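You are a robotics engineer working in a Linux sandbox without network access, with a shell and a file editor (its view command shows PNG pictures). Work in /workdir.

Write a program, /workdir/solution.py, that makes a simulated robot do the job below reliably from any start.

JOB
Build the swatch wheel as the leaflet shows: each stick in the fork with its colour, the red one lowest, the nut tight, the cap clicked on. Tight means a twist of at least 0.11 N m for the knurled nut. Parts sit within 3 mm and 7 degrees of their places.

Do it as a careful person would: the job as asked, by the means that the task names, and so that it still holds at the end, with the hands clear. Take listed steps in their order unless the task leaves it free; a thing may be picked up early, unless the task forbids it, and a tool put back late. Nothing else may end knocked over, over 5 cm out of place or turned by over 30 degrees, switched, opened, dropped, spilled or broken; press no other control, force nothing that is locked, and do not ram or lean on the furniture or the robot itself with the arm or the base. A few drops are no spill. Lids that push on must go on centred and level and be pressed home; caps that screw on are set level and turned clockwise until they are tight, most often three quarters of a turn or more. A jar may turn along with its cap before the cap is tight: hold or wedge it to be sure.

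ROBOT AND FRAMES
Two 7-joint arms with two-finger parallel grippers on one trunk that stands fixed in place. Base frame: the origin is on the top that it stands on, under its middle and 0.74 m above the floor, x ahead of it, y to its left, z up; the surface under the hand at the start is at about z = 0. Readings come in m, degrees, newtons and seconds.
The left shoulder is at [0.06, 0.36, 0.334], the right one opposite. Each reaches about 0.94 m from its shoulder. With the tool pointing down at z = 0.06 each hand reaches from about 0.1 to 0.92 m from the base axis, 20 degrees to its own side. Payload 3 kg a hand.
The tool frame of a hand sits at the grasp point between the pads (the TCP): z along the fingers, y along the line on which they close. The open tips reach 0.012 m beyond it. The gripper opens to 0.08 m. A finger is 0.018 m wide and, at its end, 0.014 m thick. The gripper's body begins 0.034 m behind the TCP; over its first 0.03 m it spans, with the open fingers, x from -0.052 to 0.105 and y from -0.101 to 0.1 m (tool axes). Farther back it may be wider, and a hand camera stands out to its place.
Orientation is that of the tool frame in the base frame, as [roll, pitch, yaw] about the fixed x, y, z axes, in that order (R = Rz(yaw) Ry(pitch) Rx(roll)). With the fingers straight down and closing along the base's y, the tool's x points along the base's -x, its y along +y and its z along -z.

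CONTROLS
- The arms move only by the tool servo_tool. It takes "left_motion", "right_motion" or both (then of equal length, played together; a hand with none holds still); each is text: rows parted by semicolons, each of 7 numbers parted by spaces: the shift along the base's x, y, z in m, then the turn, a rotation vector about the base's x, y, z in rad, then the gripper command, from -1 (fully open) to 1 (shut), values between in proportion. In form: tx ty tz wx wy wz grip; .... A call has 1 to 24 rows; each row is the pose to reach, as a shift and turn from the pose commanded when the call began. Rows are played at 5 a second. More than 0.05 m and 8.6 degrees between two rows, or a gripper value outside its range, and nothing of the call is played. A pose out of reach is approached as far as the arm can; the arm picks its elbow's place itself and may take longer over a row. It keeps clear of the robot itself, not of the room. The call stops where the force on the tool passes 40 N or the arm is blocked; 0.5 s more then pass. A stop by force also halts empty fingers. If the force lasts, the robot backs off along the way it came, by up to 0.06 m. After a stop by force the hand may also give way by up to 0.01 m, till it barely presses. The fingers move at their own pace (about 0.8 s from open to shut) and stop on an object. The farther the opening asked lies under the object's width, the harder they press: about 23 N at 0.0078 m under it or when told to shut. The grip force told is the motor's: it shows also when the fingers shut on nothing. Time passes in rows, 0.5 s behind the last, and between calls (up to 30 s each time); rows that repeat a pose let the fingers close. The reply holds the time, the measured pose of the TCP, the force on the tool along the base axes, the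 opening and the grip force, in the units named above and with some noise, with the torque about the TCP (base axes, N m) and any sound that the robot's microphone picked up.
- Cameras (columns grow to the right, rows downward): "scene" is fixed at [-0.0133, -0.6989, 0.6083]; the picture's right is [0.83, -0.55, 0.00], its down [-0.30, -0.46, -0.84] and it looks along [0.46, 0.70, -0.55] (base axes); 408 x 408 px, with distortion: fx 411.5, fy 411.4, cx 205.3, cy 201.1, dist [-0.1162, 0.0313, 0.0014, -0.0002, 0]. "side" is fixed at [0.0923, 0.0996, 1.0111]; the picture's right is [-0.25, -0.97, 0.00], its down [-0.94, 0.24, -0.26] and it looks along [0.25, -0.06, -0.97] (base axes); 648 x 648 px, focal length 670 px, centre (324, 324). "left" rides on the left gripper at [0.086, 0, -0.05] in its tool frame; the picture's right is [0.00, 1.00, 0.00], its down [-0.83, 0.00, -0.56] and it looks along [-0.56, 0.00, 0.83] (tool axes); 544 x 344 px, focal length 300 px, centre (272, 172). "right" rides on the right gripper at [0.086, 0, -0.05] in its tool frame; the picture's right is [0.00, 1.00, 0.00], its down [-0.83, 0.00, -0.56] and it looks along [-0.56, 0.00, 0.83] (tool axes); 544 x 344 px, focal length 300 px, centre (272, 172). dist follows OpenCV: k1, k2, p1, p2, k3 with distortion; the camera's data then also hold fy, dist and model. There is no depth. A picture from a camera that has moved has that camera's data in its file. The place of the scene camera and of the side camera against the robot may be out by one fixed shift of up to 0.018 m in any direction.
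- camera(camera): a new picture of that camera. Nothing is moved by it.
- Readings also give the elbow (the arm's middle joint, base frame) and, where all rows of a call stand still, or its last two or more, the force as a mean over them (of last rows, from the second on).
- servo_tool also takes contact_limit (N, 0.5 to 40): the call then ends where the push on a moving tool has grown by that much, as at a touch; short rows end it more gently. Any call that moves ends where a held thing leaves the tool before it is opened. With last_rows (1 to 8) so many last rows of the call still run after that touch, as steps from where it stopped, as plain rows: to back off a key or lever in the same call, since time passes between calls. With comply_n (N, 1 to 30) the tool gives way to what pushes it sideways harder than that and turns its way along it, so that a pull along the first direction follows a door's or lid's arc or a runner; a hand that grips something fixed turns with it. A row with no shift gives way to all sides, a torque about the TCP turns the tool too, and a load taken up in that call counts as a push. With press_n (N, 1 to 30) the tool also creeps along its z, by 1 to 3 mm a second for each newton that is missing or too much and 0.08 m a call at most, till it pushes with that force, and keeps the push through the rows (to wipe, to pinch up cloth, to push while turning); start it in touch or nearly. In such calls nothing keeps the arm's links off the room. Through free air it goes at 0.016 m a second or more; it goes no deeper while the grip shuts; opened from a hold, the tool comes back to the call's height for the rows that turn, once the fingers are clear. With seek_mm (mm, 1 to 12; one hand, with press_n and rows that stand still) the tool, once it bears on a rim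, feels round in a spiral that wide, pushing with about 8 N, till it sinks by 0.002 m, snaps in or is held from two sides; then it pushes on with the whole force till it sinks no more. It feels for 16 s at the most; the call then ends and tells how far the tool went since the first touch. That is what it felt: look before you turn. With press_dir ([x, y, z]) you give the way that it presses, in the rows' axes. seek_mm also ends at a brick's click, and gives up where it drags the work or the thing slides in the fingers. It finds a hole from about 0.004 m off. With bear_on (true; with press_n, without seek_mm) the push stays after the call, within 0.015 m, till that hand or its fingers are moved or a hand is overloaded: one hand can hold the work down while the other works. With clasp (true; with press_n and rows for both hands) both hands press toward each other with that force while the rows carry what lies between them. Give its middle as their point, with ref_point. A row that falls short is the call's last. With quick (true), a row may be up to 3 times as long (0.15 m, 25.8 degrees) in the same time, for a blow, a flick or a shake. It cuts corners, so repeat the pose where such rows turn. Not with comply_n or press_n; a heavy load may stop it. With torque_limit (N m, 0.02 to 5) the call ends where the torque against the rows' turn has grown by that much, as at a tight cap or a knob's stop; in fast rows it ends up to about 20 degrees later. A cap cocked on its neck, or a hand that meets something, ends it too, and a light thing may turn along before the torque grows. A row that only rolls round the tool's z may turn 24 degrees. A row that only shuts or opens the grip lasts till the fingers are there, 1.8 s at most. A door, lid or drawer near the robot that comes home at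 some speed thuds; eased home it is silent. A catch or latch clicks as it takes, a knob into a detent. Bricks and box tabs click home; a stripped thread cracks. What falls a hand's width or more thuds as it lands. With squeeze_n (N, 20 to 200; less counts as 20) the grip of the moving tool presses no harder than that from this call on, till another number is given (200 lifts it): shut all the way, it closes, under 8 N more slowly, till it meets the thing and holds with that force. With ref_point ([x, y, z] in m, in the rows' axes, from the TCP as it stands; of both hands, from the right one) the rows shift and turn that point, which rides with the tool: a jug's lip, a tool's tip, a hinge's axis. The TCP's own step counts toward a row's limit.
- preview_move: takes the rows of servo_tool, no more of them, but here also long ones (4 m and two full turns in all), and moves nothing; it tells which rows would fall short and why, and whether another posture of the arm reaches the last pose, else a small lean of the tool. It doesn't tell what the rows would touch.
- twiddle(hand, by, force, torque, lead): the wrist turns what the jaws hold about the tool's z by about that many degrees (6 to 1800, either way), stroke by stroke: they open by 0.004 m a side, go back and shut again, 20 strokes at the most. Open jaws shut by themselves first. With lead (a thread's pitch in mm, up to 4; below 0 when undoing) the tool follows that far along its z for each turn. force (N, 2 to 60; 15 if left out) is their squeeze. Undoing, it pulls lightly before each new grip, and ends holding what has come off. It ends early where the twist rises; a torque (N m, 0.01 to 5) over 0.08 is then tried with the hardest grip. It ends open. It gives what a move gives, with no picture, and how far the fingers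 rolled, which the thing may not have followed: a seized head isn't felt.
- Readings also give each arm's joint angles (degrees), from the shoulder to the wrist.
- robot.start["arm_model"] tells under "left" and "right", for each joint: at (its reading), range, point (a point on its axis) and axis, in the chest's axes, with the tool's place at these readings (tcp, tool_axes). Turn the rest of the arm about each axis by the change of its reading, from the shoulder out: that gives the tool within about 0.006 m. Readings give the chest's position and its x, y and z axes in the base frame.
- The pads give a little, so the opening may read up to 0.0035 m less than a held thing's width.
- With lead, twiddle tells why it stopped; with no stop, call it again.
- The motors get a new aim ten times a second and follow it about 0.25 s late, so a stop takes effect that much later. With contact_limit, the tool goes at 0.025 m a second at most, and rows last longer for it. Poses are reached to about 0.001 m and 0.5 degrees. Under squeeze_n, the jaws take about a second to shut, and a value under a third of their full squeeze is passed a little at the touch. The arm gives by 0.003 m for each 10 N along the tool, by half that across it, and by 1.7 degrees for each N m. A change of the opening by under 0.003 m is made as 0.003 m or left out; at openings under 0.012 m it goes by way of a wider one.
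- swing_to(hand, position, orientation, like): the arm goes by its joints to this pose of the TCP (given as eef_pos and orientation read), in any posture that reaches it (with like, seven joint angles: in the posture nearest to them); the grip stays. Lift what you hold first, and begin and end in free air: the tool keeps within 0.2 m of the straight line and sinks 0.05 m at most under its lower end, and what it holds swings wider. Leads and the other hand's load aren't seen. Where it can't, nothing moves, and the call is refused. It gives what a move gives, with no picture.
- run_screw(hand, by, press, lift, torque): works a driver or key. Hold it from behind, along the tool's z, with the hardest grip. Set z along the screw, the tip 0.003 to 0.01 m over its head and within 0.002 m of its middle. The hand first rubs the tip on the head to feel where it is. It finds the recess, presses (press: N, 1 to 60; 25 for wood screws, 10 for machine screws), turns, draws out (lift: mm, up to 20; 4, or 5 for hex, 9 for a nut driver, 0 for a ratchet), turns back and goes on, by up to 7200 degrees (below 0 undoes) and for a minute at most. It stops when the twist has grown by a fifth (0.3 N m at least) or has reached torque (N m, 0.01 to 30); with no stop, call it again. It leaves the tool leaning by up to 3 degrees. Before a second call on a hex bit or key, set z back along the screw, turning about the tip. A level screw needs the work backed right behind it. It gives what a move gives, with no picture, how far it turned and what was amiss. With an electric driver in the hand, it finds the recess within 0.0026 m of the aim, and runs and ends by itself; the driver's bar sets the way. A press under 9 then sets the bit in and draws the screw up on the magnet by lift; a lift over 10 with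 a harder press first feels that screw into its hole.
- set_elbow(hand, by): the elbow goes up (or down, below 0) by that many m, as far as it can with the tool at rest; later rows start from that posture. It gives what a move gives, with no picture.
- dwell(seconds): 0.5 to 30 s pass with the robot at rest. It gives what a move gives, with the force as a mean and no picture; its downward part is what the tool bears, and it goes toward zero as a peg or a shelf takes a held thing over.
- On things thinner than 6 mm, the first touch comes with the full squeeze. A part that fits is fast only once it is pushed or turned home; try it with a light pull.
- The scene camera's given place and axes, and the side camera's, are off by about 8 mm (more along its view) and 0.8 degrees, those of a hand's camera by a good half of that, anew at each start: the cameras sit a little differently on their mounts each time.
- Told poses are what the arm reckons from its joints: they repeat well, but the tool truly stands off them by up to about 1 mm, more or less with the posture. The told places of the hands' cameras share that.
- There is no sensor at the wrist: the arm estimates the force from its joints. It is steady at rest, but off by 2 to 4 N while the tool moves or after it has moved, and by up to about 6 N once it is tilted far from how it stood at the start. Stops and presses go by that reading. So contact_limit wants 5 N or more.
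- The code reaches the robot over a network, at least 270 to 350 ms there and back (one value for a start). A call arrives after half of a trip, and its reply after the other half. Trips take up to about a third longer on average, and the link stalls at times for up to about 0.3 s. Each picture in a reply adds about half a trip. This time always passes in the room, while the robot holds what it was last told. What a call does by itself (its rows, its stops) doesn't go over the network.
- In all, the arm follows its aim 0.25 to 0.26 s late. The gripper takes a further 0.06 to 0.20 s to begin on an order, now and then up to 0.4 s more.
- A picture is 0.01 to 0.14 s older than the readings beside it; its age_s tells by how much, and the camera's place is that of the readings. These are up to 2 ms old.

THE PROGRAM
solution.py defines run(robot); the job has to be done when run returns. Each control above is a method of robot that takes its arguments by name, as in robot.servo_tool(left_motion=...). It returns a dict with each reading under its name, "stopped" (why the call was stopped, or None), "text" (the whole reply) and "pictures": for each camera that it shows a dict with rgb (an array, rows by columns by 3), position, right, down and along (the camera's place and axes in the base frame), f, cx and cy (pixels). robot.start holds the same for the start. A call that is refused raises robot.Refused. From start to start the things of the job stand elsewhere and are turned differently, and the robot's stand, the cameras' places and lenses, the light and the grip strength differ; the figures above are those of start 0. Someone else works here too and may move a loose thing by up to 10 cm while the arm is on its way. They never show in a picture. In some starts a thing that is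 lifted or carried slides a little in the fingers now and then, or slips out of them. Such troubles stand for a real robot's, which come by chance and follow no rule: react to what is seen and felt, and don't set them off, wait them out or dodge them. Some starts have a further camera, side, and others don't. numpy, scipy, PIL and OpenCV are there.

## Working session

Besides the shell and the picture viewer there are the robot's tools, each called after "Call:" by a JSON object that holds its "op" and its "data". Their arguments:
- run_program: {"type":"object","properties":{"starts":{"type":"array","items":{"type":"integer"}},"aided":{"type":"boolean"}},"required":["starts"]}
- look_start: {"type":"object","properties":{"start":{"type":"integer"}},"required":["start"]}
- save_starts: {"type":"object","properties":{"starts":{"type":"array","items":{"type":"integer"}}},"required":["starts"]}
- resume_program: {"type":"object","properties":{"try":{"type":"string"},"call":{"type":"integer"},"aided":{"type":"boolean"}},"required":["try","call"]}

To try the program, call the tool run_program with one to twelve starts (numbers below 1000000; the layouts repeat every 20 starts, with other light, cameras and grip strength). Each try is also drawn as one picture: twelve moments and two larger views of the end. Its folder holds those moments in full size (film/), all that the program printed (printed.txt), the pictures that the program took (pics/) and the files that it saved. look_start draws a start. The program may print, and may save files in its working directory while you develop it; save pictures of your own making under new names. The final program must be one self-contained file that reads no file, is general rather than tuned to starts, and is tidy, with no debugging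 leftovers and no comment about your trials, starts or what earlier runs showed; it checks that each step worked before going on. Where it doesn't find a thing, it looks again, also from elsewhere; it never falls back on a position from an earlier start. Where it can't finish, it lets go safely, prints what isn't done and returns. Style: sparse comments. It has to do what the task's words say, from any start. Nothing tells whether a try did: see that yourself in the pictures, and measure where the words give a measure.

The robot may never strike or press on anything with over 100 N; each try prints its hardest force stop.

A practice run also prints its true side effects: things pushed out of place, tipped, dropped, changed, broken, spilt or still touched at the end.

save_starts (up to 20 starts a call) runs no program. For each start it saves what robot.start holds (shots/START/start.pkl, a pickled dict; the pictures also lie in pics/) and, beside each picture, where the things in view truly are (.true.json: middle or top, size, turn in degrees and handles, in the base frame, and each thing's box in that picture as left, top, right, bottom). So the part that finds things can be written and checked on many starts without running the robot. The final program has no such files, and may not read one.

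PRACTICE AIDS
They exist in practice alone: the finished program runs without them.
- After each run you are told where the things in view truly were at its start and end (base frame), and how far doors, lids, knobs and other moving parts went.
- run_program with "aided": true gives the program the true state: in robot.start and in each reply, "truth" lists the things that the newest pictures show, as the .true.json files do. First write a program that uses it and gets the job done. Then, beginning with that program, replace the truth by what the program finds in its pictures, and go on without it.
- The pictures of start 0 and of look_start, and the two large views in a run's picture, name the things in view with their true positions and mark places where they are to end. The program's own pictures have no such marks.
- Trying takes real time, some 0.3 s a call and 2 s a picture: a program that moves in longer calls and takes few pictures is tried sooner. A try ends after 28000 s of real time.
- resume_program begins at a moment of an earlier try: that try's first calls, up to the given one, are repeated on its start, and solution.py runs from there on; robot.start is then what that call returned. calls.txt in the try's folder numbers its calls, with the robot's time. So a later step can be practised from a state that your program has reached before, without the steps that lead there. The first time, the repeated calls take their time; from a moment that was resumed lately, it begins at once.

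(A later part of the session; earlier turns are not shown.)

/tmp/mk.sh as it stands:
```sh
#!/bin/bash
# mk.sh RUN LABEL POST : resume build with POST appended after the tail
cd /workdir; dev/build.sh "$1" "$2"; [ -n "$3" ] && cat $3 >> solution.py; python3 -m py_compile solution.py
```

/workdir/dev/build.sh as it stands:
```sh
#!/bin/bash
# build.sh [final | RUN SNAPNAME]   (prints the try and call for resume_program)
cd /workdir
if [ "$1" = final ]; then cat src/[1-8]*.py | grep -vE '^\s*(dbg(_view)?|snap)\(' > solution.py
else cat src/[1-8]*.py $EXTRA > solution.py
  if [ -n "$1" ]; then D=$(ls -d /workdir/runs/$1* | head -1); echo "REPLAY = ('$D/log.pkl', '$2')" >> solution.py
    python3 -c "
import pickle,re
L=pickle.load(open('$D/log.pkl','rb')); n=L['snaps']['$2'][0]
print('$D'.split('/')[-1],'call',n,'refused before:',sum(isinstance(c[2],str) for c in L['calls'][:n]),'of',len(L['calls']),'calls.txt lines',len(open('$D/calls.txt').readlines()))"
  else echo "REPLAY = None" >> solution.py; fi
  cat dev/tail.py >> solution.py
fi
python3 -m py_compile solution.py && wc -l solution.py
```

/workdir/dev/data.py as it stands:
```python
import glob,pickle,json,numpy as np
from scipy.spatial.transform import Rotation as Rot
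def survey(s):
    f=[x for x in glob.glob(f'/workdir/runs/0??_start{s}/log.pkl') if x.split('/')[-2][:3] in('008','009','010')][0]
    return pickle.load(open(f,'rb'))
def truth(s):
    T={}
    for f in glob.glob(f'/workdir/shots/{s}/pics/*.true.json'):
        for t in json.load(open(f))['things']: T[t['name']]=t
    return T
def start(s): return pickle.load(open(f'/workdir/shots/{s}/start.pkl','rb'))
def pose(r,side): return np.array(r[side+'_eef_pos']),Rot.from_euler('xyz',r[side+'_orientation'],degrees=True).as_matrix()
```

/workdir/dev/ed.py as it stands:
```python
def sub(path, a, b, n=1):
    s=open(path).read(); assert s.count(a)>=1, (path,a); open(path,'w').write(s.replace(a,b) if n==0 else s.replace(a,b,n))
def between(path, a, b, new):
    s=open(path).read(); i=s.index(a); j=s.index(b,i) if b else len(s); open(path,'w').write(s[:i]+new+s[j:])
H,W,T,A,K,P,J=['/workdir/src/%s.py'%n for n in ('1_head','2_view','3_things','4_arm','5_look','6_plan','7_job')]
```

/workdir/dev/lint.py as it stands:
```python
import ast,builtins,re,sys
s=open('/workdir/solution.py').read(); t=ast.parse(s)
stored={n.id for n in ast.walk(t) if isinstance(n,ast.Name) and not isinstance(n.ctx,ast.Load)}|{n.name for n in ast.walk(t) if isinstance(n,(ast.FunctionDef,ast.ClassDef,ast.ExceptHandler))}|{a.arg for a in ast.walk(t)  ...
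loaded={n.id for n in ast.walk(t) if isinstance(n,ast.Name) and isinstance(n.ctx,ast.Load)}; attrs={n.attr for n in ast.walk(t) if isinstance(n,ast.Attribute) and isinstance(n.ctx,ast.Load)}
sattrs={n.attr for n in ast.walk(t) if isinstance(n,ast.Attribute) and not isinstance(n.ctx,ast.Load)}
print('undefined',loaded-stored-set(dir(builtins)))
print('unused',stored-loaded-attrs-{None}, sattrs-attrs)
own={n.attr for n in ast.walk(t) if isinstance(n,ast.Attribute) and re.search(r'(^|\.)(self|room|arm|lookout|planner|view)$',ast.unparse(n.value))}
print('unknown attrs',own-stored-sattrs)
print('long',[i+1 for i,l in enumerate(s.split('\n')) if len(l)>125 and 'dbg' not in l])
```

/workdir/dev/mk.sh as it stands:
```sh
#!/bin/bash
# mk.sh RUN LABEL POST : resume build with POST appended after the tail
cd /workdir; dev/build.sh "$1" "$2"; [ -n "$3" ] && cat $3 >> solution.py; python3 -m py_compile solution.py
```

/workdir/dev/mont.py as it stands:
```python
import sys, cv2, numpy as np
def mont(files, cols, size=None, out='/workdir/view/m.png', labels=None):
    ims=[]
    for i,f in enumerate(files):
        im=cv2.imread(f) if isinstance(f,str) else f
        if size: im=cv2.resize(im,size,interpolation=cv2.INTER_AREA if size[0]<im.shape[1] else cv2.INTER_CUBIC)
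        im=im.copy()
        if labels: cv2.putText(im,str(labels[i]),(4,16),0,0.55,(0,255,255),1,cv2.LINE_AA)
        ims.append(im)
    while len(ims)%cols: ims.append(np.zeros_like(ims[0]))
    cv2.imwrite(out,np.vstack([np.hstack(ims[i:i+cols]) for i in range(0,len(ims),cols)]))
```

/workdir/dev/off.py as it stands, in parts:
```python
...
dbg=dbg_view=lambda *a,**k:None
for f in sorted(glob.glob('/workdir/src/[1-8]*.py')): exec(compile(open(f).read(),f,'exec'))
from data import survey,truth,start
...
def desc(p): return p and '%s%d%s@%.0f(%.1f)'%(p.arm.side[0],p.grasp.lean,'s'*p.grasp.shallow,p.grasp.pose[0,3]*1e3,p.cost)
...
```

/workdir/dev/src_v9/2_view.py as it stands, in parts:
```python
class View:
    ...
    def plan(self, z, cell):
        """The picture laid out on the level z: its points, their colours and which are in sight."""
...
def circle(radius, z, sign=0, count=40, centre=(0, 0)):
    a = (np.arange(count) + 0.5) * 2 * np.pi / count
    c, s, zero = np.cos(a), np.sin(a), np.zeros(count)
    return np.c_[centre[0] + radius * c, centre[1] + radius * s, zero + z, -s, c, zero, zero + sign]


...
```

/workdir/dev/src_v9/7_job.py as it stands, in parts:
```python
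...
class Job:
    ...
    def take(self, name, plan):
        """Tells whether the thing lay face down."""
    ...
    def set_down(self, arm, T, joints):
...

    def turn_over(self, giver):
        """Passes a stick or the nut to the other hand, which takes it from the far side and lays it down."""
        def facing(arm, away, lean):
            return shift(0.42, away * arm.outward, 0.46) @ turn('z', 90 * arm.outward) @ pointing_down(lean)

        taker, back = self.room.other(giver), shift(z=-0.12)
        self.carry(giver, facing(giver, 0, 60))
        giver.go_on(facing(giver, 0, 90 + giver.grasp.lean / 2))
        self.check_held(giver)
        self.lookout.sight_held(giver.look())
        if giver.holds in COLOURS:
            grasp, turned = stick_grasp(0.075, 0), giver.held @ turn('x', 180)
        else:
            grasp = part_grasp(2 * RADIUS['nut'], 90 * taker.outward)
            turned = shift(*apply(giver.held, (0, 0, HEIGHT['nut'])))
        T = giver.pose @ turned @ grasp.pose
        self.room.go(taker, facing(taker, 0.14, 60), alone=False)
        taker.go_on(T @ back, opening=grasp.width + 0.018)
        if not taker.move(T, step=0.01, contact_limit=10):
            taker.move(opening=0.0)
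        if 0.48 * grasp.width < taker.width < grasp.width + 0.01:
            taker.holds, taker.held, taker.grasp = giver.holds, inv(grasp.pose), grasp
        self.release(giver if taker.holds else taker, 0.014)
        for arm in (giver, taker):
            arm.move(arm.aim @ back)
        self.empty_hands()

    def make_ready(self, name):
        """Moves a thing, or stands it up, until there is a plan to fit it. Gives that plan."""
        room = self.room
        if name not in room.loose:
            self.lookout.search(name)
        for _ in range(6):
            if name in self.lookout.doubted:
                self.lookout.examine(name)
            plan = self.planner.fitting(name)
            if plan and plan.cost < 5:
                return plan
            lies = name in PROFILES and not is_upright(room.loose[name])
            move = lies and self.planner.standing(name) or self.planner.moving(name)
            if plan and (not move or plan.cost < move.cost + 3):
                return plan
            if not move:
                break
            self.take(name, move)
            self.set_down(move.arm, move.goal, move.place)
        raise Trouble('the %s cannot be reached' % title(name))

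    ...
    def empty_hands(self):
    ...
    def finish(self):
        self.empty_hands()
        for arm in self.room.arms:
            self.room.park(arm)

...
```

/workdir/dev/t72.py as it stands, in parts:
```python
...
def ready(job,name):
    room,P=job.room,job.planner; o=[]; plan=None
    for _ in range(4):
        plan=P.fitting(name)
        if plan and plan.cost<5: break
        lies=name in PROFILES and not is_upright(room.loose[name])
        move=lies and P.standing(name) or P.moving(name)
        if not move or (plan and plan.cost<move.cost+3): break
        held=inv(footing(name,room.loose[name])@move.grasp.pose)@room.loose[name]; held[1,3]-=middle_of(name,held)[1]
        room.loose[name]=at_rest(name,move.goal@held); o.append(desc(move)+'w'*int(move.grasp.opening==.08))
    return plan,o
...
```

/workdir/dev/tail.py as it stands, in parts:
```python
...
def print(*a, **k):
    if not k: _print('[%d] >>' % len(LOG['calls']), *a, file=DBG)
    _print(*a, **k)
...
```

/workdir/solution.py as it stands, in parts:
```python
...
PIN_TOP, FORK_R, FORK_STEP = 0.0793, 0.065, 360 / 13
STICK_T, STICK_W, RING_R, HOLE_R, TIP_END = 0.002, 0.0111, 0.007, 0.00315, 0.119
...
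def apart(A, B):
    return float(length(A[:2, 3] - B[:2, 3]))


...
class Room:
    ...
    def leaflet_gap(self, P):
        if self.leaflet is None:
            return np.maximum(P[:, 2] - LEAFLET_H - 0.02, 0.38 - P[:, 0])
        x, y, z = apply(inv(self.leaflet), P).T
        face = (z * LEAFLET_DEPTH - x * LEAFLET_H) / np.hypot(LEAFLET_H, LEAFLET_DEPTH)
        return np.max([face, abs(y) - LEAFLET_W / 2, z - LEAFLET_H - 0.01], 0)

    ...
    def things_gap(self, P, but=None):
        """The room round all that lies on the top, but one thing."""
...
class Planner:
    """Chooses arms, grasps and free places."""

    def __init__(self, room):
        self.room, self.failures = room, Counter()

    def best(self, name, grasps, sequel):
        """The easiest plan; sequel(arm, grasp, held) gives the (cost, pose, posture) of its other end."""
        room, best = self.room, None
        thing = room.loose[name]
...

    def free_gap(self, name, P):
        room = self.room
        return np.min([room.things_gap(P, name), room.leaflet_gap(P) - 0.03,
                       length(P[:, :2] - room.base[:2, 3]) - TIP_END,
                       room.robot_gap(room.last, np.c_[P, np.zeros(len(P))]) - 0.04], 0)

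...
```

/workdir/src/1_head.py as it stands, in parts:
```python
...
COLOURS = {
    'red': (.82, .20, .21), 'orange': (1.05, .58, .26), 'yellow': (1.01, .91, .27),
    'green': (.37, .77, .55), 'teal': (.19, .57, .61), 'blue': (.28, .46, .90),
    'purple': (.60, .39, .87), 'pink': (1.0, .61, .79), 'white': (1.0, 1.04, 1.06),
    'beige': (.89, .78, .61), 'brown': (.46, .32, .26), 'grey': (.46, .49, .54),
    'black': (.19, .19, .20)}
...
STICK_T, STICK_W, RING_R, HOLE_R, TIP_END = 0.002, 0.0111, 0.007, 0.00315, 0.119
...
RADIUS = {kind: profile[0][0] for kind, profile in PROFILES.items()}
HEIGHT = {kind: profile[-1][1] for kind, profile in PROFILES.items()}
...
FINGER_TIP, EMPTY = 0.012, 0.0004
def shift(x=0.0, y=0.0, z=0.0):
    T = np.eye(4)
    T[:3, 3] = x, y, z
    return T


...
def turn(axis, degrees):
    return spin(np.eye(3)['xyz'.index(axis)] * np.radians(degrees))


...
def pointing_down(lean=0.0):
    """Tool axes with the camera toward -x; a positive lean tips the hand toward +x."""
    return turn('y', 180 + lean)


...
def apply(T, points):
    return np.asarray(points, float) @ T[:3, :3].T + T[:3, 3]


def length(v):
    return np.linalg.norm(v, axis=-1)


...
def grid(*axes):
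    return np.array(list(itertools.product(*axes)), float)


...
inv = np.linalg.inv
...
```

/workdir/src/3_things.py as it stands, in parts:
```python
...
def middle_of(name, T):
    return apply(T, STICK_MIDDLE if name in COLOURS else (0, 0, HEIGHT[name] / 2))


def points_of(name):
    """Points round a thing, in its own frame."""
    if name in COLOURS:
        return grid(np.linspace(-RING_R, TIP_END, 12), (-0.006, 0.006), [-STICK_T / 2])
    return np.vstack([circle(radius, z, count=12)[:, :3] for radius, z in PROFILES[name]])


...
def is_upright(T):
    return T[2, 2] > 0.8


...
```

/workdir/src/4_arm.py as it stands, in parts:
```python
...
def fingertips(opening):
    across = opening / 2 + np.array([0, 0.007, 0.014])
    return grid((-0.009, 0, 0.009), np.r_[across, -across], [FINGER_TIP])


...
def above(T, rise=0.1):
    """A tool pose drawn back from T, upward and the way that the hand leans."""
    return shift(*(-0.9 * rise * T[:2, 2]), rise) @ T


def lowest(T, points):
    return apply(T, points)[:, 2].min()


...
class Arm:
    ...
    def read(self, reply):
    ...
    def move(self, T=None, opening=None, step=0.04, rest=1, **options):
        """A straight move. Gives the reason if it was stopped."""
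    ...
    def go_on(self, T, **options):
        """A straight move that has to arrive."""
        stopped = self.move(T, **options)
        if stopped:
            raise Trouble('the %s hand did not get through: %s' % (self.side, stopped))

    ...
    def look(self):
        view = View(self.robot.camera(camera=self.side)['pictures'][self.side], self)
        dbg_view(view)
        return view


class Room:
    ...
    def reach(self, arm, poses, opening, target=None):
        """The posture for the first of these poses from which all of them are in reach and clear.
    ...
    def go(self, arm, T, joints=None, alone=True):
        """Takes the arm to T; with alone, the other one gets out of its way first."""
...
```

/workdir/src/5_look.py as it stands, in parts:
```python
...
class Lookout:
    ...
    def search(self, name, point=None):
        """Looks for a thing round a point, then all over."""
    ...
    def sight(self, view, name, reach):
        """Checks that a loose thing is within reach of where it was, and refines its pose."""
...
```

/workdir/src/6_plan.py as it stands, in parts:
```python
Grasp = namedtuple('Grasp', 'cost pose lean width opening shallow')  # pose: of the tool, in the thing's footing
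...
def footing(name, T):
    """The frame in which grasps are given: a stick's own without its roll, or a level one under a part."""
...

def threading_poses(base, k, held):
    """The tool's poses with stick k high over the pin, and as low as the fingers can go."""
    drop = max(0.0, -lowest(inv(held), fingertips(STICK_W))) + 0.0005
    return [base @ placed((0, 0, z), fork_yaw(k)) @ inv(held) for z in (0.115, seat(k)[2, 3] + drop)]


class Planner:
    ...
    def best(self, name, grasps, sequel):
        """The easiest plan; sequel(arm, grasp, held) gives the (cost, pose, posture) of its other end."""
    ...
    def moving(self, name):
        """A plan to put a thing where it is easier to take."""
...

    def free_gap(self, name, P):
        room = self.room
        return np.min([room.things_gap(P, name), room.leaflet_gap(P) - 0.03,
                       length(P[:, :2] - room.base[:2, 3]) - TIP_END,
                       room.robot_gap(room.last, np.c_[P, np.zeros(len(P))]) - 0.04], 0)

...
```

View /workdir/view/a.png

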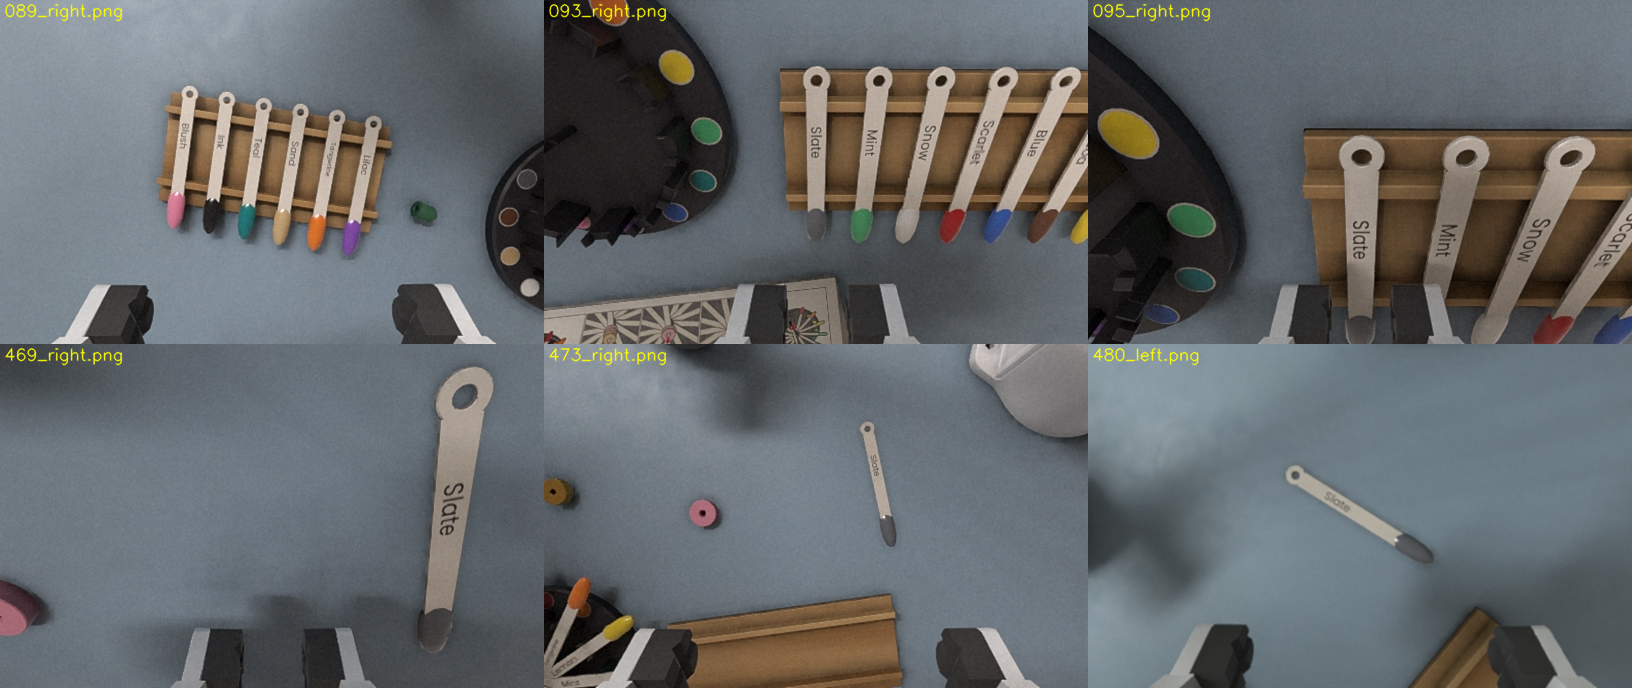

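```bash
cd /workdir && cp -r src dev/src_v10 && grep -n "^def circle" -A8 src/*.py && grep -n "^def unrolled" -A8 src/*.py && python3 - <<'E'
import sys; sys.path.insert(0,'dev')
from ed import *
sub(P,'''def threading_poses(''','''def resting_on(spot, yaw, lean):
    """The shut fingers, with their lowest edge on a spot."""
    pose = turn('z', yaw) @ pointing_down(lean)
    pose = shift(*(spot - apply(pose, (0.009 * -np.sign(lean), 0, FINGER_TIP)))) @ pose
    return Grasp(0.04 * abs(lean), pose, lean, 0.0, 0.0, False)


def threading_poses(''')
sub(P,'''    def free_gap(''','''    def dragging(self, name):
        """A plan to pull a thing out of a tight place under the fingertips."""
        def freedom(way):
            return sum(self.free_gap(name, body + way * part).min() for part in (0.1, 0.25, 0.5, 1))

        def sequel(arm, grasp, held):
            start = thing @ inv(held)
            poses = [above(start)] + [shift(*(way * part)) @ start for part in (0, 0.5, 1)]
            found = self.room.reach(arm, poses, 0.0, name)
            return found and (found[1], poses[-1], found[0])

        thing = self.room.loose[name]
        body = apply(thing, points_of(name)) * (1, 1, 0)
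        way = max(circle(0.045, 0, count=24)[:, :3], key=freedom)
        if name in COLOURS:
            spots = grid((0.055, 0.03, 0.075, 0.005), [0], [STICK_T / 2])
        else:
            spots = grid([0], [0], [HEIGHT[name] if is_upright(thing) else 2 * RADIUS[name]])
        grasps = itertools.product(spots, range(0, 360, 15), (0, 25, 50, 60))
        return self.best(name, [resting_on(*g) for g in grasps], sequel)

    def free_gap(''')
sub(J,'''    def turn_over(self, giver):''','''    def drag(self, name, plan):
        def on_thing():
            return footing(name, room.loose[name]) @ plan.grasp.pose

        room, arm = self.room, plan.arm
        dbg('DRAG', name, arm.side, round(plan.cost, 2), plan.grasp.lean, plan.grasp.pose[:3, 3] * 1e3, (plan.goal - on_thing())[:3, 3] * 1e3)
        way = (plan.goal - on_thing())[:3, 3]
        self.last_grasp = name, arm.side, plan.grasp.lean
        room.go(arm, above(on_thing()), plan.pick)
        arm.move(opening=0.0, rest=4)
        self.lookout.sight(arm.look(), name, 0.015)
        arm.go_on(above(on_thing(), 0.025))
        arm.go_on(shift(z=0.004) @ on_thing(), step=0.003, contact_limit=8)
        arm.move(shift(z=-0.003) @ on_thing(), step=0.001, contact_limit=6)
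        arm.move(shift(*way) @ arm.aim, step=0.004, press_n=6, press_dir=[0, 0, -1])
        arm.move(above(arm.aim))
        self.lookout.search(name, middle_of(name, room.loose[name]) + way)

    def turn_over(self, giver):''')
sub(J,'''            if not move:
                break
            self.take(name, move)
            self.set_down(move.arm, move.goal, move.place)
''','''            if move:
                self.take(name, move)
                self.set_down(move.arm, move.goal, move.place)
                continue
            pull = self.planner.dragging(name)
            if not pull:
                break
            self.drag(name, pull)
''')
sub(J,'"""Moves a thing, or stands it up, until','"""Moves a thing, stands it up or drags it, until')
s=open('dev/t72.py').read()
s=s.replace('''        if not move or (plan and plan.cost<move.cost+3): break
''','''        if not move and not plan:
            pull=P.dragging(name)
            if pull:
                way=(pull.goal-footing(name,room.loose[name])@pull.grasp.pose)[:3,3]; room.loose[name]=shift(*way)@room.loose[name]
                o.append('drag %s %s'%(desc(pull),(way[:2]*1e3).round())); continue
        if not move or (plan and plan.cost<move.cost+3): break
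''').replace('range(4):','range(6):')
open('dev/t72.py','w').write(s)
E
cd dev; python3 -c "
from off import *
for l in (0,25,50): g=resting_on(np.zeros(3),0,l); print(l,lowest(g.pose,fingertips(0)))"
export OMP_NUM_THREADS=1 OPENBLAS_NUM_THREADS=1; timeout 250 python3 t72.py 183 184 399 599; timeout 300 python3 t75.py 18 7 32 42 106 121 127 192 207 219 258 290 322 333 338
```

```text
src/2_view.py:81:def circle(radius, z, sign=0, count=40, centre=(0, 0)):
src/2_view.py-82-    a = (np.arange(count) + 0.5) * 2 * np.pi / count
src/2_view.py-83-    c, s, zero = np.cos(a), np.sin(a), np.zeros(count)
src/2_view.py-84-    return np.c_[centre[0] + radius * c, centre[1] + radius * s, zero + z, -s, c, zero, zero + sign]
src/2_view.py-85-
src/2_view.py-86-
src/2_view.py-87-def rim(radius, low, high, eye, sign=0, count=40, bore=False):
src/2_view.py-88-    """The edge of a flat disc, or of a bore in it, as it shows against what lies behind."""
src/2_view.py-89-    rows = circle(radius, high, sign, count)
src/3_things.py:193:def unrolled(stick):
src/3_things.py-194-    return placed(stick[:3, 3], yaw_of(stick)) @ spin((0, -np.arcsin(stick[2, 0]), 0))
src/3_things.py-195-
src/3_things.py-196-
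src/3_things.py-197-def is_flat(stick):
src/3_things.py-198-    return abs(stick[2, 1]) < 0.15
src/3_things.py-199-
src/3_things.py-200-
src/3_things.py-201-def locate_stick(views, guess):
0 -1.734723475976807e-18
25 0.0
50 0.0
2 4 max time 36 sweeps 0
True 183 3 cap [332.0, -188.0] {'things': 13, 'leaf': 155, 'robot': 242} ['drag l0@-0(0.3) [-45.  -6.]', 'l0@0(0.2)', 'l-22@2(1.4)'] 22
False 184 4 washer [34.0, -72.0] {'things': 156, 'leaf': 418, 'robot': 19} [] 13
False 399 19 nut [17.0, -270.0] {'things': 158, 'leaf': 456, 'robot': 20} [] 13
True 599 19 nut [80.0, -261.0] {'things': 123, 'leaf': 399, 'robot': 21} ['drag r60@3(4.3) [ 6. 45.]', 'r50@0(2.4)'] 36
False 18 18 grey [418.0, -59.0] {'things': 5, 'leaf': 103, 'robot': 302, 'hub': 102} [] 3
True 32 12 nut [459.0, 61.0] {'things': 11, 'leaf': 99, 'robot': 391, 'hub': 114} ['drag l0@0(0.0) [36. 27.]'] 15
True 7 7 black [489.0, 7.0] {'things': 85, 'leaf': 9, 'robot': 414, 'hub': 225} ['drag r50@77(6.2) [-45.   6.]', 'drag l0@55(0.0) [-17.  42.]'] 5
False 42 2 orange [267.0, -279.0] {'things': 8, 'leaf': 108, 'robot': 80, 'hub': 140} ['drag r25@74(8.0) [45. -6.]', 'drag r25@74(2.5) [-45.   6.]', 'drag r25@74(8.0) [45. -6.]', 'drag r25@74(2.5) [-45.   6.]', 'drag r25@74(8.0) [45. -6.]', 'drag r25@74(2.5) [-45.   6.]'] 21
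False 106 6 nut [531.0, -129.0] {'things': 69, 'leaf': 11, 'robot': 433, 'hub': 171} [] 14
True 121 1 green [517.0, 39.0] {'things': 7, 'leaf': 77, 'robot': 397, 'hub': 202} ['drag l0@55(0.0) [45. -6.]', 'l40s@-5(17.7)'] 3
False 127 7 purple [276.0, -282.0] {'things': 10, 'leaf': 85, 'robot': 91, 'hub': 145} ['drag l25@54(2.7) [-45.   6.]', 'drag r25@53(4.2) [45. -6.]', 'drag l25@54(2.7) [-45.   6.]', 'drag r25@53(4.2) [45. -6.]', 'drag l25@54(2.7) [-45.   6.]', 'drag r25@53(4.2) [45. -6.]'] 28
False 207 7 orange [296.0, -284.0] {'things': 11, 'leaf': 71, 'robot': 106, 'hub': 143} ['drag r25@73(1.4) [45.  6.]', 'drag l0@55(1.3) [-45.  -6.]', 'drag r25@73(1.4) [45.  6.]', 'drag l0@55(1.3) [-45.  -6.]', 'drag r25@73(1.4) [45.  6.]', 'drag l0@55(1.3) [-45.  -6.]'] 26
False 219 19 orange [302.0, -224.0] {'things': 7, 'leaf': 153, 'robot': 136, 'hub': 128} [] 5
True 192 12 nut [462.0, -57.0] {'things': 13, 'leaf': 108, 'robot': 393, 'hub': 115} ['drag l0@-0(0.1) [ 36. -27.]'] 14
True 258 18 purple [362.0, -278.0] {'things': 26, 'leaf': 132, 'robot': 171, 'hub': 129} ['drag l0@75(0.8) [-27. -36.]', 'r15s@42(6.8)'] 5
False 322 2 orange [303.0, -270.0] {'things': 8, 'leaf': 76, 'robot': 117, 'hub': 123} [] 4
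False 333 13 green [310.0, 149.0] {'things': 6, 'leaf': 123, 'robot': 202, 'hub': 107} [] 4
False 290 10 green [334.0, 70.0] {'things': 6, 'leaf': 176, 'robot': 227, 'hub': 130} [] 7
True 338 18 purple [342.0, -276.0] {'things': 23, 'leaf': 147, 'robot': 154, 'hub': 130} ['drag l0@75(1.1) [-42. -17.]', 'r30s@4(12.6)'] 5
sticks 4 12 max time 28
parts 2 3 max time 15
```

```bash
cd /workdir && python3 - <<'E'
import sys; sys.path.insert(0,'dev')
from ed import *
between(P,'''        def freedom(way):''','''        if name in COLOURS:
            spots''','''        def gaps(way):
            return np.array([self.free_gap(name, body + way * part).min() for part in np.linspace(0, 1, 7)])

        def sequel(arm, grasp, held):
            start = thing @ inv(held)
            for rank, way in enumerate(ways):
                poses = [above(start)] + [shift(*(way * part)) @ start for part in np.linspace(0, 1, 4)]
                found = self.room.reach(arm, poses, 0.0, name)
                if found:
                    return found[1] + 0.3 * rank, poses[-1], found[0]
            return None

        thing = self.room.loose[name]
        body = apply(thing, points_of(name)) * (1, 1, 0)
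        ways = [way for far in (0.04, 0.085) for way in circle(far, 0, count=24)[:, :3] if np.diff(gaps(way)).min() > -0.003]
        ways = sorted(ways, key=lambda way: 0.1 * length(way) - gaps(way)[-1])[:8]
''')
E
cd dev; export OMP_NUM_THREADS=1 OPENBLAS_NUM_THREADS=1; timeout 250 python3 t72.py 183 184 399 599; timeout 320 python3 t75.py 18 7 32 42 106 121 127 192 207 219 258 290 322 333 338
```

```text
1 4 max time 24 sweeps 0
True 183 3 cap [332.0, -188.0] {'things': 13, 'leaf': 155, 'robot': 242} ['drag l0@0(0.3) [-79. -33.]', 'l44@2(0.6)'] 24
False 184 4 washer [34.0, -72.0] {'things': 156, 'leaf': 418, 'robot': 19} [] 14
False 399 19 nut [17.0, -270.0] {'things': 158, 'leaf': 456, 'robot': 20} [] 12
False 599 19 nut [80.0, -261.0] {'things': 123, 'leaf': 399, 'robot': 21} [] 11
False 18 18 grey [418.0, -59.0] {'things': 5, 'leaf': 103, 'robot': 302, 'hub': 102} [] 3
True 32 12 nut [459.0, 61.0] {'things': 11, 'leaf': 99, 'robot': 391, 'hub': 114} ['drag l0@0(0.0) [32. 24.]'] 14
True 7 7 black [489.0, 7.0] {'things': 85, 'leaf': 9, 'robot': 414, 'hub': 225} ['drag r50@76(4.7) [-67.  52.]'] 3
False 106 6 nut [531.0, -129.0] {'things': 69, 'leaf': 11, 'robot': 433, 'hub': 171} [] 12
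False 42 2 orange [267.0, -279.0] {'things': 8, 'leaf': 108, 'robot': 80, 'hub': 140} ['drag r25@73(3.9) [40.  5.]', 'drag r25@73(2.4) [40.  5.]', 'drag r25@53(1.7) [-40.  -5.]', 'drag r25@73(2.4) [40.  5.]', 'drag r25@53(1.7) [-40.  -5.]', 'drag r25@73(2.4) [40.  5.]'] 22
True 121 1 green [517.0, 39.0] {'things': 7, 'leaf': 77, 'robot': 397, 'hub': 202} ['drag l0@55(0.0) [40. -5.]', 'r30s@-4(16.1)'] 2
False 127 7 purple [276.0, -282.0] {'things': 10, 'leaf': 85, 'robot': 91, 'hub': 145} ['drag l25@53(2.5) [-40.   5.]', 'drag r25@53(3.9) [40. -5.]', 'drag l25@53(2.5) [-40.   5.]', 'drag r25@53(3.9) [40. -5.]', 'drag l25@53(2.5) [-40.   5.]', 'drag r25@53(3.9) [40. -5.]'] 23
False 207 7 orange [296.0, -284.0] {'things': 11, 'leaf': 71, 'robot': 106, 'hub': 143} ['drag r25@73(1.4) [40.  5.]', 'drag l0@75(1.4) [-40.  -5.]', 'drag r25@73(1.4) [40.  5.]', 'drag l0@75(1.4) [-40.  -5.]', 'drag r25@73(1.4) [40.  5.]', 'drag l0@75(1.4) [-40.  -5.]'] 23
True 219 19 orange [302.0, -224.0] {'things': 7, 'leaf': 153, 'robot': 136, 'hub': 128} ['drag l0@75(0.4) [79. 33.]', 'l15s@102(7.3)'] 5
True 258 18 purple [362.0, -278.0] {'things': 26, 'leaf': 132, 'robot': 171, 'hub': 129} ['drag l0@75(1.1) [-32. -24.]', 'r15s@42(6.9)'] 4
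True 290 10 green [334.0, 70.0] {'things': 6, 'leaf': 176, 'robot': 227, 'hub': 130} ['drag l0@55(0.0) [-84.  11.]'] 1
True 192 12 nut [462.0, -57.0] {'things': 13, 'leaf': 108, 'robot': 393, 'hub': 115} ['drag r0@0(1.0) [ 37. -15.]'] 13
True 322 2 orange [303.0, -270.0] {'things': 8, 'leaf': 76, 'robot': 117, 'hub': 123} ['drag l25@73(1.8) [-37. -15.]', 'r30s@4(15.1)'] 5
True 338 18 purple [342.0, -276.0] {'things': 23, 'leaf': 147, 'robot': 154, 'hub': 130} ['drag l0@75(1.6) [-84. -11.]', 'r30s@44(12.2)'] 7
True 333 13 green [310.0, 149.0] {'things': 6, 'leaf': 123, 'robot': 202, 'hub': 107} ['drag r0@55(0.2) [32. 24.]', 'l15s@77(6.9)'] 3
sticks 8 12 max time 23
parts 2 3 max time 14
```

```bash
cd /workdir && cat > dev/x14.py <<'E'

def build(self):
    room, P = self.room, self.planner
    m = P.moving('pink'); self.take('pink', m); self.set_down(m.arm, m.goal, m.place)
    for name, lean in (('pink', 0), ('pink', 25), ('pink', 50), ('washer', 0), ('washer', 50), ('nut', 0), ('collar', 0), ('collar', 25), ('cap', 0)):
        try:
            P.failures = Counter({(name, s, l): 20 for s in ('left', 'right') for l in (0, 25, 50, 60) if l != lean})
            plan = P.dragging(name)
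            before = middle_of(name, room.loose[name])
            way = (plan.goal - footing(name, room.loose[name]) @ plan.grasp.pose)[:3, 3]
            self.drag(name, plan)
            print(name, plan.grasp.lean, 'asked', way[:2] * 1e3, 'got', (middle_of(name, room.loose[name]) - before) * 1e3, room.loose[name][2, 2].round(2))
        except (Trouble, AttributeError, ValueError, KeyError) as t:
            print('test trouble', name, lean, t); self.empty_hands()
    self.finish()
Job.build = build
E
dev/mk.sh 056_start224 "collar" dev/x14.py
```

```text
056_start224 call 128 refused before: 0 of 592 calls.txt lines 592
2077 solution.py
```

Call:
{"op": "resume_program", "data": {"try": "056_start224", "call": 128, "aided": false}}

```text
start 224: the program ran to its end; ended at 586 s after 150 calls; force stops 0; side effects: none; picture: runs/060_start224/film.png
truly, at the start (base frame, m): hub collar middle [0.193, -0.135, 0.006], turned 107.0 degrees; red display stick middle [0.314, 0.178, 0.018], turned -16.0 degrees; orange display stick middle [0.284, -0.283, 0.018], turned 33.0 degrees; yellow display stick middle [0.341, 0.271, 0.018], turned -16.0 degrees; green display stick middle [0.296, 0.117, 0.018], turned -16.0 degrees; teal display stick middle [0.319, -0.336, 0.018], turned 33.0 degrees; blue display stick middle [0.323, 0.209, 0.018], turned -16.0 degrees; purple display stick middle [0.267, -0.256, 0.018], turned 33.0 degrees; pink display stick middle [0.354, -0.39, 0.018], turned 33.0 degrees; white display stick middle [0.305, 0.148, 0.018], turned -16.0 degrees; beige display stick middle [0.301, -0.309, 0.018], turned 33.0 degrees; brown display stick middle [0.332, 0.24, 0.018], turned -16.0 degrees; grey display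 stick middle [0.287, 0.086, 0.018], turned -16.0 degrees; black display stick middle [0.336, -0.363, 0.018], turned 33.0 degrees; hub washer middle [0.114, -0.025, 0.004], turned -163.0 degrees; knurled nut middle [0.452, -0.068, 0.006], turned 48.0 degrees
truly, at the end (base frame, m): hub collar middle [0.125, -0.163, 0.006], turned 106.0 degrees; red display stick middle [0.314, 0.178, 0.018], turned -16.0 degrees; orange display stick middle [0.284, -0.283, 0.018], turned 33.0 degrees; yellow display stick middle [0.341, 0.271, 0.018], turned -16.0 degrees; green display stick middle [0.296, 0.117, 0.018], turned -16.0 degrees; teal display stick middle [0.319, -0.336, 0.018], turned 33.0 degrees; blue display stick middle [0.323, 0.209, 0.018], turned -16.0 degrees; purple display stick middle [0.267, -0.256, 0.018], turned 33.0 degrees; pink display stick middle [0.534, -0.651, 0.002], turned 6.0 degrees; white display stick middle [0.305, 0.148, 0.018], turned -16.0 degrees; beige display stick middle [0.301, -0.309, 0.018], turned 33.0 degrees; brown display stick middle [0.332, 0.24, 0.018], turned -16.0 degrees; grey display stick middle [0.287, 0.086, 0.018], turned -16.0 degrees; black display stick middle [0.336, -0.363, 0.018], turned 33.0 degrees; hub washer middle [0.172, 0.037, 0.004], turned -114.0 degrees; knurled nut middle [0.444, -0.139, 0.006], turned 47.0 degrees
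pink 0 asked [ 32.53 -78.53] got [ 31.93 -75.47   0.  ] 1.0
pink 25 asked [ 11.09 -84.27] got [ 11.82 -78.01   0.  ] 1.0
pink 50 asked [ 11.09 -84.27] got [  9.57 -77.17   0.  ] 1.0
washer 0 asked [-24.35 -31.73] got [-23.34 -28.82  -0.02] 1.0
washer 0 asked [15.31 36.96] got [14.04 36.    0.02] 1.0
nut 0 asked [-11.09 -84.27] got [ -7.22 -71.42  -0.01] 1.0
collar 0 asked [-31.73 -24.35] got [-30.19 -23.55   0.04] 1.0
collar 25 asked [-39.66  -5.22] got [-38.32  -4.64  -0.  ] 1.0
cap 0 asked [ 67.44 -51.74] got [ 62.36 -48.01  -0.45] 1.0
calls 278 views 55 cpu 32
```

```bash
cd /workdir && python3 - <<'E'
import sys; sys.path.insert(0,'dev')
from ed import *
sub(P,'''        return np.min([room.things_gap(P, name), room.leaflet_gap(P) - 0.03,
''','''        return np.min([room.things_gap(P, name), room.leaflet_gap(P) - 0.03, 0.35 - abs(P[:, 0] - 0.35),
''')
sub(P,'''                       length(P[:, :2] - room.base[:2, 3]) - TIP_END,
''','''                       length(P[:, :2] - room.base[:2, 3]) - TIP_END, 0.55 - abs(P[:, 1]),
''')
sub(P,'''    def free_gap(self, name, P):
''','''    def free_gap(self, name, P):
        """The room round points on the top, within the working area."""
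''')
sub(P,'''        ways = [way for far in (0.04, 0.085) for way in circle(far, 0, count=24)[:, :3] if np.diff(gaps(way)).min() > -0.003]
        ways = sorted(ways, key=lambda way: 0.1 * length(way) - gaps(way)[-1])[:8]
''','''        ways = [way for far in (0.04, 0.085) for way in circle(far, 0, count=24)[:, :3]]
        ways = [way for way in ways if np.diff(gaps(way)).min() > -0.003]
        ways = sorted(ways, key=lambda way: 0.1 * length(way) - gaps(way)[-1])[:8]
''')
sub(P,'(0.009 * -np.sign(lean), 0, FINGER_TIP)','(-0.009 * np.sign(lean), 0, FINGER_TIP)')
sub(P,'"""Chooses arms, grasps and free places."""','"""Chooses arms, grasps and free places."""')
E
dev/build.sh final && python3 dev/lint.py; awk 'length>120' solution.py | wc -l; grep -nE "dbg|snap\(|REPLAY|pickle|open\(|truth" solution.py; diff dev/final_v9.py solution.py
```

```text
1973 solution.py
undefined set()
unused {'__init__', '_'} set()
unknown attrs set()
long []
0
662c662
<     for yaw in range(-36, 37, 2):
---
>     for yaw in range(-36, 37):
895c895
<         return np.max([face, abs(y) - LEAFLET_W / 2 - 0.005, z - LEAFLET_H - 0.01], 0)
---
>         return np.max([face, abs(y) - LEAFLET_W / 2, z - LEAFLET_H - 0.01], 0)
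946c946,947
<         gaps = [P[:, 2] - margin / 2, self.things_gap(P, target) - margin, self.leaflet_gap(P) - 0.01,
---
>         gaps = [P[:, 2] - margin / 2, self.things_gap(P, target) - margin,
>                 self.leaflet_gap(P) - (0.003 if target else 0.01),
961c962,964
<         extra = 100 * max(0.0, 0.02 - tight) + 5 * max(0.0, length(poses[0][:2, 3] - arm.shoulder[:2]) - 0.55)
---
>         narrow = min((self.leaflet_gap(hand[:, :3]) - hand[:, 3]).min() for hand in hands)
>         far = length(poses[0][:2, 3] - arm.shoulder[:2])
>         extra = 100 * max(0.0, 0.02 - tight) + 800 * max(0.0, 0.01 - narrow) + 5 * max(0.0, far - 0.55)
1406c1409,1415
< def sweeping(grasp, side, back):
---
> def drawn_back(grasp, back):
>     """A leaning grasp with only the ends of the fingers on the part."""
>     ahead = grasp.pose[:3, 2] * (1, 1, 0)
>     return grasp._replace(cost=grasp.cost + 270 * back, pose=shift(*(-back * ahead / length(ahead))) @ grasp.pose)
> 
> 
> def sweeping(grasp, side):
1408,1409c1417,1436
<     way = grasp.pose[:3, 1] * side * (0.037 - grasp.width / 2) - grasp.pose[:3, 2] * (back, back, 0)
<     return grasp._replace(cost=grasp.cost + 2 + 200 * back, pose=shift(*way) @ grasp.pose, opening=0.08)
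---
>     way = grasp.pose[:3, 1] * side * (0.037 - grasp.width / 2)
>     return grasp._replace(cost=grasp.cost + 2, pose=shift(*way) @ grasp.pose, opening=0.08)
> 
> 
> def part_grasps(kind, upright, step, leans):
>     """Grasps from all round a part: plain ones, and those for tight places."""
>     grasp_at = partial(part_grasp, 2 * RADIUS[kind]) if upright else partial(side_grasp, kind)
>     plain = [grasp_at(yaw, lean) for yaw in range(0, 360, step) for lean in leans]
>     slim = [g._replace(cost=g.cost + 1, pose=shift(z=0.003) @ g.pose, opening=g.width + 0.008)
>             for g in plain if g.lean == 0]
>     backs = (0.003, 0.006) if upright else (0.003, 0.006, 0.009)
>     short = [drawn_back(g, back) for g in plain if not -20 < g.lean < 45 for back in backs]
>     return plain + slim + short + [sweeping(g, side) for g in plain + short if g.lean == 50 for side in (-1, 1)]
> 
> 
> def resting_on(spot, yaw, lean):
>     """The shut fingers, with their lowest edge on a spot."""
>     pose = turn('z', yaw) @ pointing_down(lean)
>     pose = shift(*(spot - apply(pose, (-0.009 * np.sign(lean), 0, FINGER_TIP)))) @ pose
>     return Grasp(0.04 * abs(lean), pose, lean, 0.0, 0.0, False)
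1503,1508c1530,1557
<         grasp_at = partial(part_grasp, 2 * RADIUS[name]) if upright else partial(side_grasp, name)
<         grasps = [grasp_at(yaw, lean) for yaw in range(0, 360, 10) for lean in leans]
<         raised = [g._replace(cost=g.cost + 1, pose=shift(z=0.003) @ g.pose) for g in grasps if g.lean == 0]
<         swept = [sweeping(g, side, back) for g in grasps if g.lean == 50
<                  for side in (-1, 1) for back in (0, 0.004, 0.008)]
<         return self.best(name, grasps + raised + swept, sequel)
---
>         return (self.best(name, part_grasps(name, upright, 10, leans), sequel) or
>                 self.best(name, part_grasps(name, upright, 5, leans + (35, 45, -20, -30)), sequel))
> 
>     def dragging(self, name):
>         """A plan to pull a thing out of a tight place under the fingertips."""
>         def gaps(way):
>             return np.array([self.free_gap(name, body + way * part).min() for part in np.linspace(0, 1, 7)])
> 
>         def sequel(arm, grasp, held):
>             start = thing @ inv(held)
>             for rank, way in enumerate(ways):
>                 poses = [above(start)] + [shift(*(way * part)) @ start for part in np.linspace(0, 1, 4)]
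>                 found = self.room.reach(arm, poses, 0.0, name)
>                 if found:
>                     return found[1] + 0.3 * rank, poses[-1], found[0]
>             return None
> 
>         thing = self.room.loose[name]
>         body = apply(thing, points_of(name)) * (1, 1, 0)
>         ways = [way for far in (0.04, 0.085) for way in circle(far, 0, count=24)[:, :3]]
>         ways = [way for way in ways if np.diff(gaps(way)).min() > -0.003]
>         ways = sorted(ways, key=lambda way: 0.1 * length(way) - gaps(way)[-1])[:8]
>         if name in COLOURS:
>             spots = grid((0.055, 0.03, 0.075, 0.005), [0], [STICK_T / 2])
>         else:
>             spots = grid([0], [0], [HEIGHT[name] if is_upright(thing) else 2 * RADIUS[name]])
>         grasps = itertools.product(spots, range(0, 360, 15), (0, 25, 50, 60))
>         return self.best(name, [resting_on(*g) for g in grasps], sequel)
1510a1560
>         """The room round points on the top, within the working area."""
1512,1513c1562,1563
<         return np.min([room.things_gap(P, name), room.leaflet_gap(P) - 0.03,
<                        length(P[:, :2] - room.base[:2, 3]) - TIP_END,
---
>         return np.min([room.things_gap(P, name), room.leaflet_gap(P) - 0.03, 0.35 - abs(P[:, 0] - 0.35),
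>                        length(P[:, :2] - room.base[:2, 3]) - TIP_END, 0.55 - abs(P[:, 1]),
1623a1674,1690
>     def drag(self, name, plan):
>         def on_thing():
>             return footing(name, room.loose[name]) @ plan.grasp.pose
> 
>         room, arm = self.room, plan.arm
>         way = (plan.goal - on_thing())[:3, 3]
>         self.last_grasp = name, arm.side, plan.grasp.lean
>         room.go(arm, above(on_thing()), plan.pick)
>         arm.move(opening=0.0, rest=4)
>         self.lookout.sight(arm.look(), name, 0.015)
>         arm.go_on(above(on_thing(), 0.025))
>         arm.go_on(shift(z=0.004) @ on_thing(), step=0.003, contact_limit=8)
>         arm.move(shift(z=-0.003) @ on_thing(), step=0.001, contact_limit=6)
>         arm.move(shift(*way) @ arm.aim, step=0.004, press_n=6, press_dir=[0, 0, -1])
>         arm.move(above(arm.aim))
>         self.lookout.search(name, middle_of(name, room.loose[name]) + way)
> 
1652c1719
<         """Moves a thing, or stands it up, until there is a plan to fit it. Gives that plan."""
---
>         """Moves a thing, stands it up or drags it, until there is a plan to fit it. Gives that plan."""
1666c1733,1738
<             if not move:
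---
>             if move:
>                 self.take(name, move)
>                 self.set_down(move.arm, move.goal, move.place)
>                 continue
>             pull = self.planner.dragging(name)
>             if not pull:
1668,1669c1740
<             self.take(name, move)
<             self.set_down(move.arm, move.goal, move.place)
---
>             self.drag(name, pull)
```

```bash
cd /workdir/dev; export OMP_NUM_THREADS=1 OPENBLAS_NUM_THREADS=1; mkdir -p /tmp/old && (sed "s#/workdir/src/#/workdir/dev/src_v9/#" off.py > /tmp/old/off.py; cp t4.py /tmp/old/; cd /tmp/old; timeout 550 python3 t4.py > /tmp/old.txt 2>&1) & timeout 550 python3 t4.py > /tmp/new.txt 2>&1; wait; diff <(sed 's/ [0-9]*s$//' /tmp/old.txt) <(sed 's/ [0-9]*s$//' /tmp/new.txt); wc -l /tmp/old.txt /tmp/new.txt; grep -c NONE /tmp/new.txt
```

```text
20d19
< 19 | collar r-24(2.2)>[15 15] r15(0.8) | black r0(0.6)>[ 47 -29] l0s@30(3.2) | nut r50(3.6)>[18  6] r0(0.8)
  20 /tmp/old.txt
  19 /tmp/new.txt
  39 total
0
```

```bash
cd /workdir && python3 - <<'E'
import sys; sys.path.insert(0,'dev')
from ed import *
sub(P,'''        thing = self.room.loose[name]
        body = apply(thing, points_of(name)) * (1, 1, 0)
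        ways''','''        thing = self.room.loose[name]
        if apart(thing, self.room.base) < FORK_R or lowest(thing, points_of(name)) > 0.004:
            return None
        body = apply(thing, points_of(name)) * (1, 1, 0)
        ways''')
sub(P,'"""A plan to pull a thing out of a tight place under the fingertips."""','"""A plan to pull a thing that lies on the top out of a tight place, under the fingertips."""')
E
cd dev; export OMP_NUM_THREADS=1 OPENBLAS_NUM_THREADS=1; python3 t4.py 19; tail -1 /tmp/old.txt; paste <(grep -o '[0-9]*s$' /tmp/old.txt) <(grep -o '[0-9]*s$' /tmp/new.txt) | tr '\n' ';'; echo; python3 t75.py 32 290 219 7; cd ..; dev/build.sh final && python3 dev/lint.py && cp solution.py dev/final_v11.py && cp -r src dev/src_v11 && md5sum solution.py
```

```text
19 | collar r-24(2.2)>[15 15] r15(0.8) | black r0(0.6)>[ 47 -29] l0s@30(3.2) | nut r50(3.6)>[18  6] r0(0.8) 29s
19 | collar r-24(2.2)>[15 15] r15(0.8) | black r0(0.6)>[ 47 -29] l0s@30(3.2) | nut r50(3.6)>[18  6] r0(0.8) 25s
21s	21s;38s	38s;172s	198s;16s	16s;8s	9s;12s	12s;6s	6s;77s	77s;41s	43s;6s	6s;6s	6s;7s	7s;9s	9s;9s	9s;25s	24s;24s	24s;7s	7s;19s	19s;15s	16s;25s	;
True 219 19 orange [302.0, -224.0] {'things': 7, 'leaf': 153, 'robot': 136, 'hub': 128} ['drag l0@75(0.4) [79. 33.]', 'l15s@102(7.3)'] 6
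True 32 12 nut [459.0, 61.0] {'things': 11, 'leaf': 99, 'robot': 391, 'hub': 114} ['drag l0@0(0.0) [32. 24.]'] 16
True 290 10 green [334.0, 70.0] {'things': 6, 'leaf': 176, 'robot': 227, 'hub': 130} ['drag l0@55(0.0) [-84.  11.]'] 1
True 7 7 black [489.0, 7.0] {'things': 85, 'leaf': 9, 'robot': 414, 'hub': 225} ['drag r50@76(4.7) [-67.  52.]'] 4
sticks 3 3 max time 6
parts 1 1 max time 16
1975 solution.py
undefined set()
unused {'__init__', '_'} set()
unknown attrs set()
long []
1f695de524bcede82dded2e974dcfa03  solution.py
```

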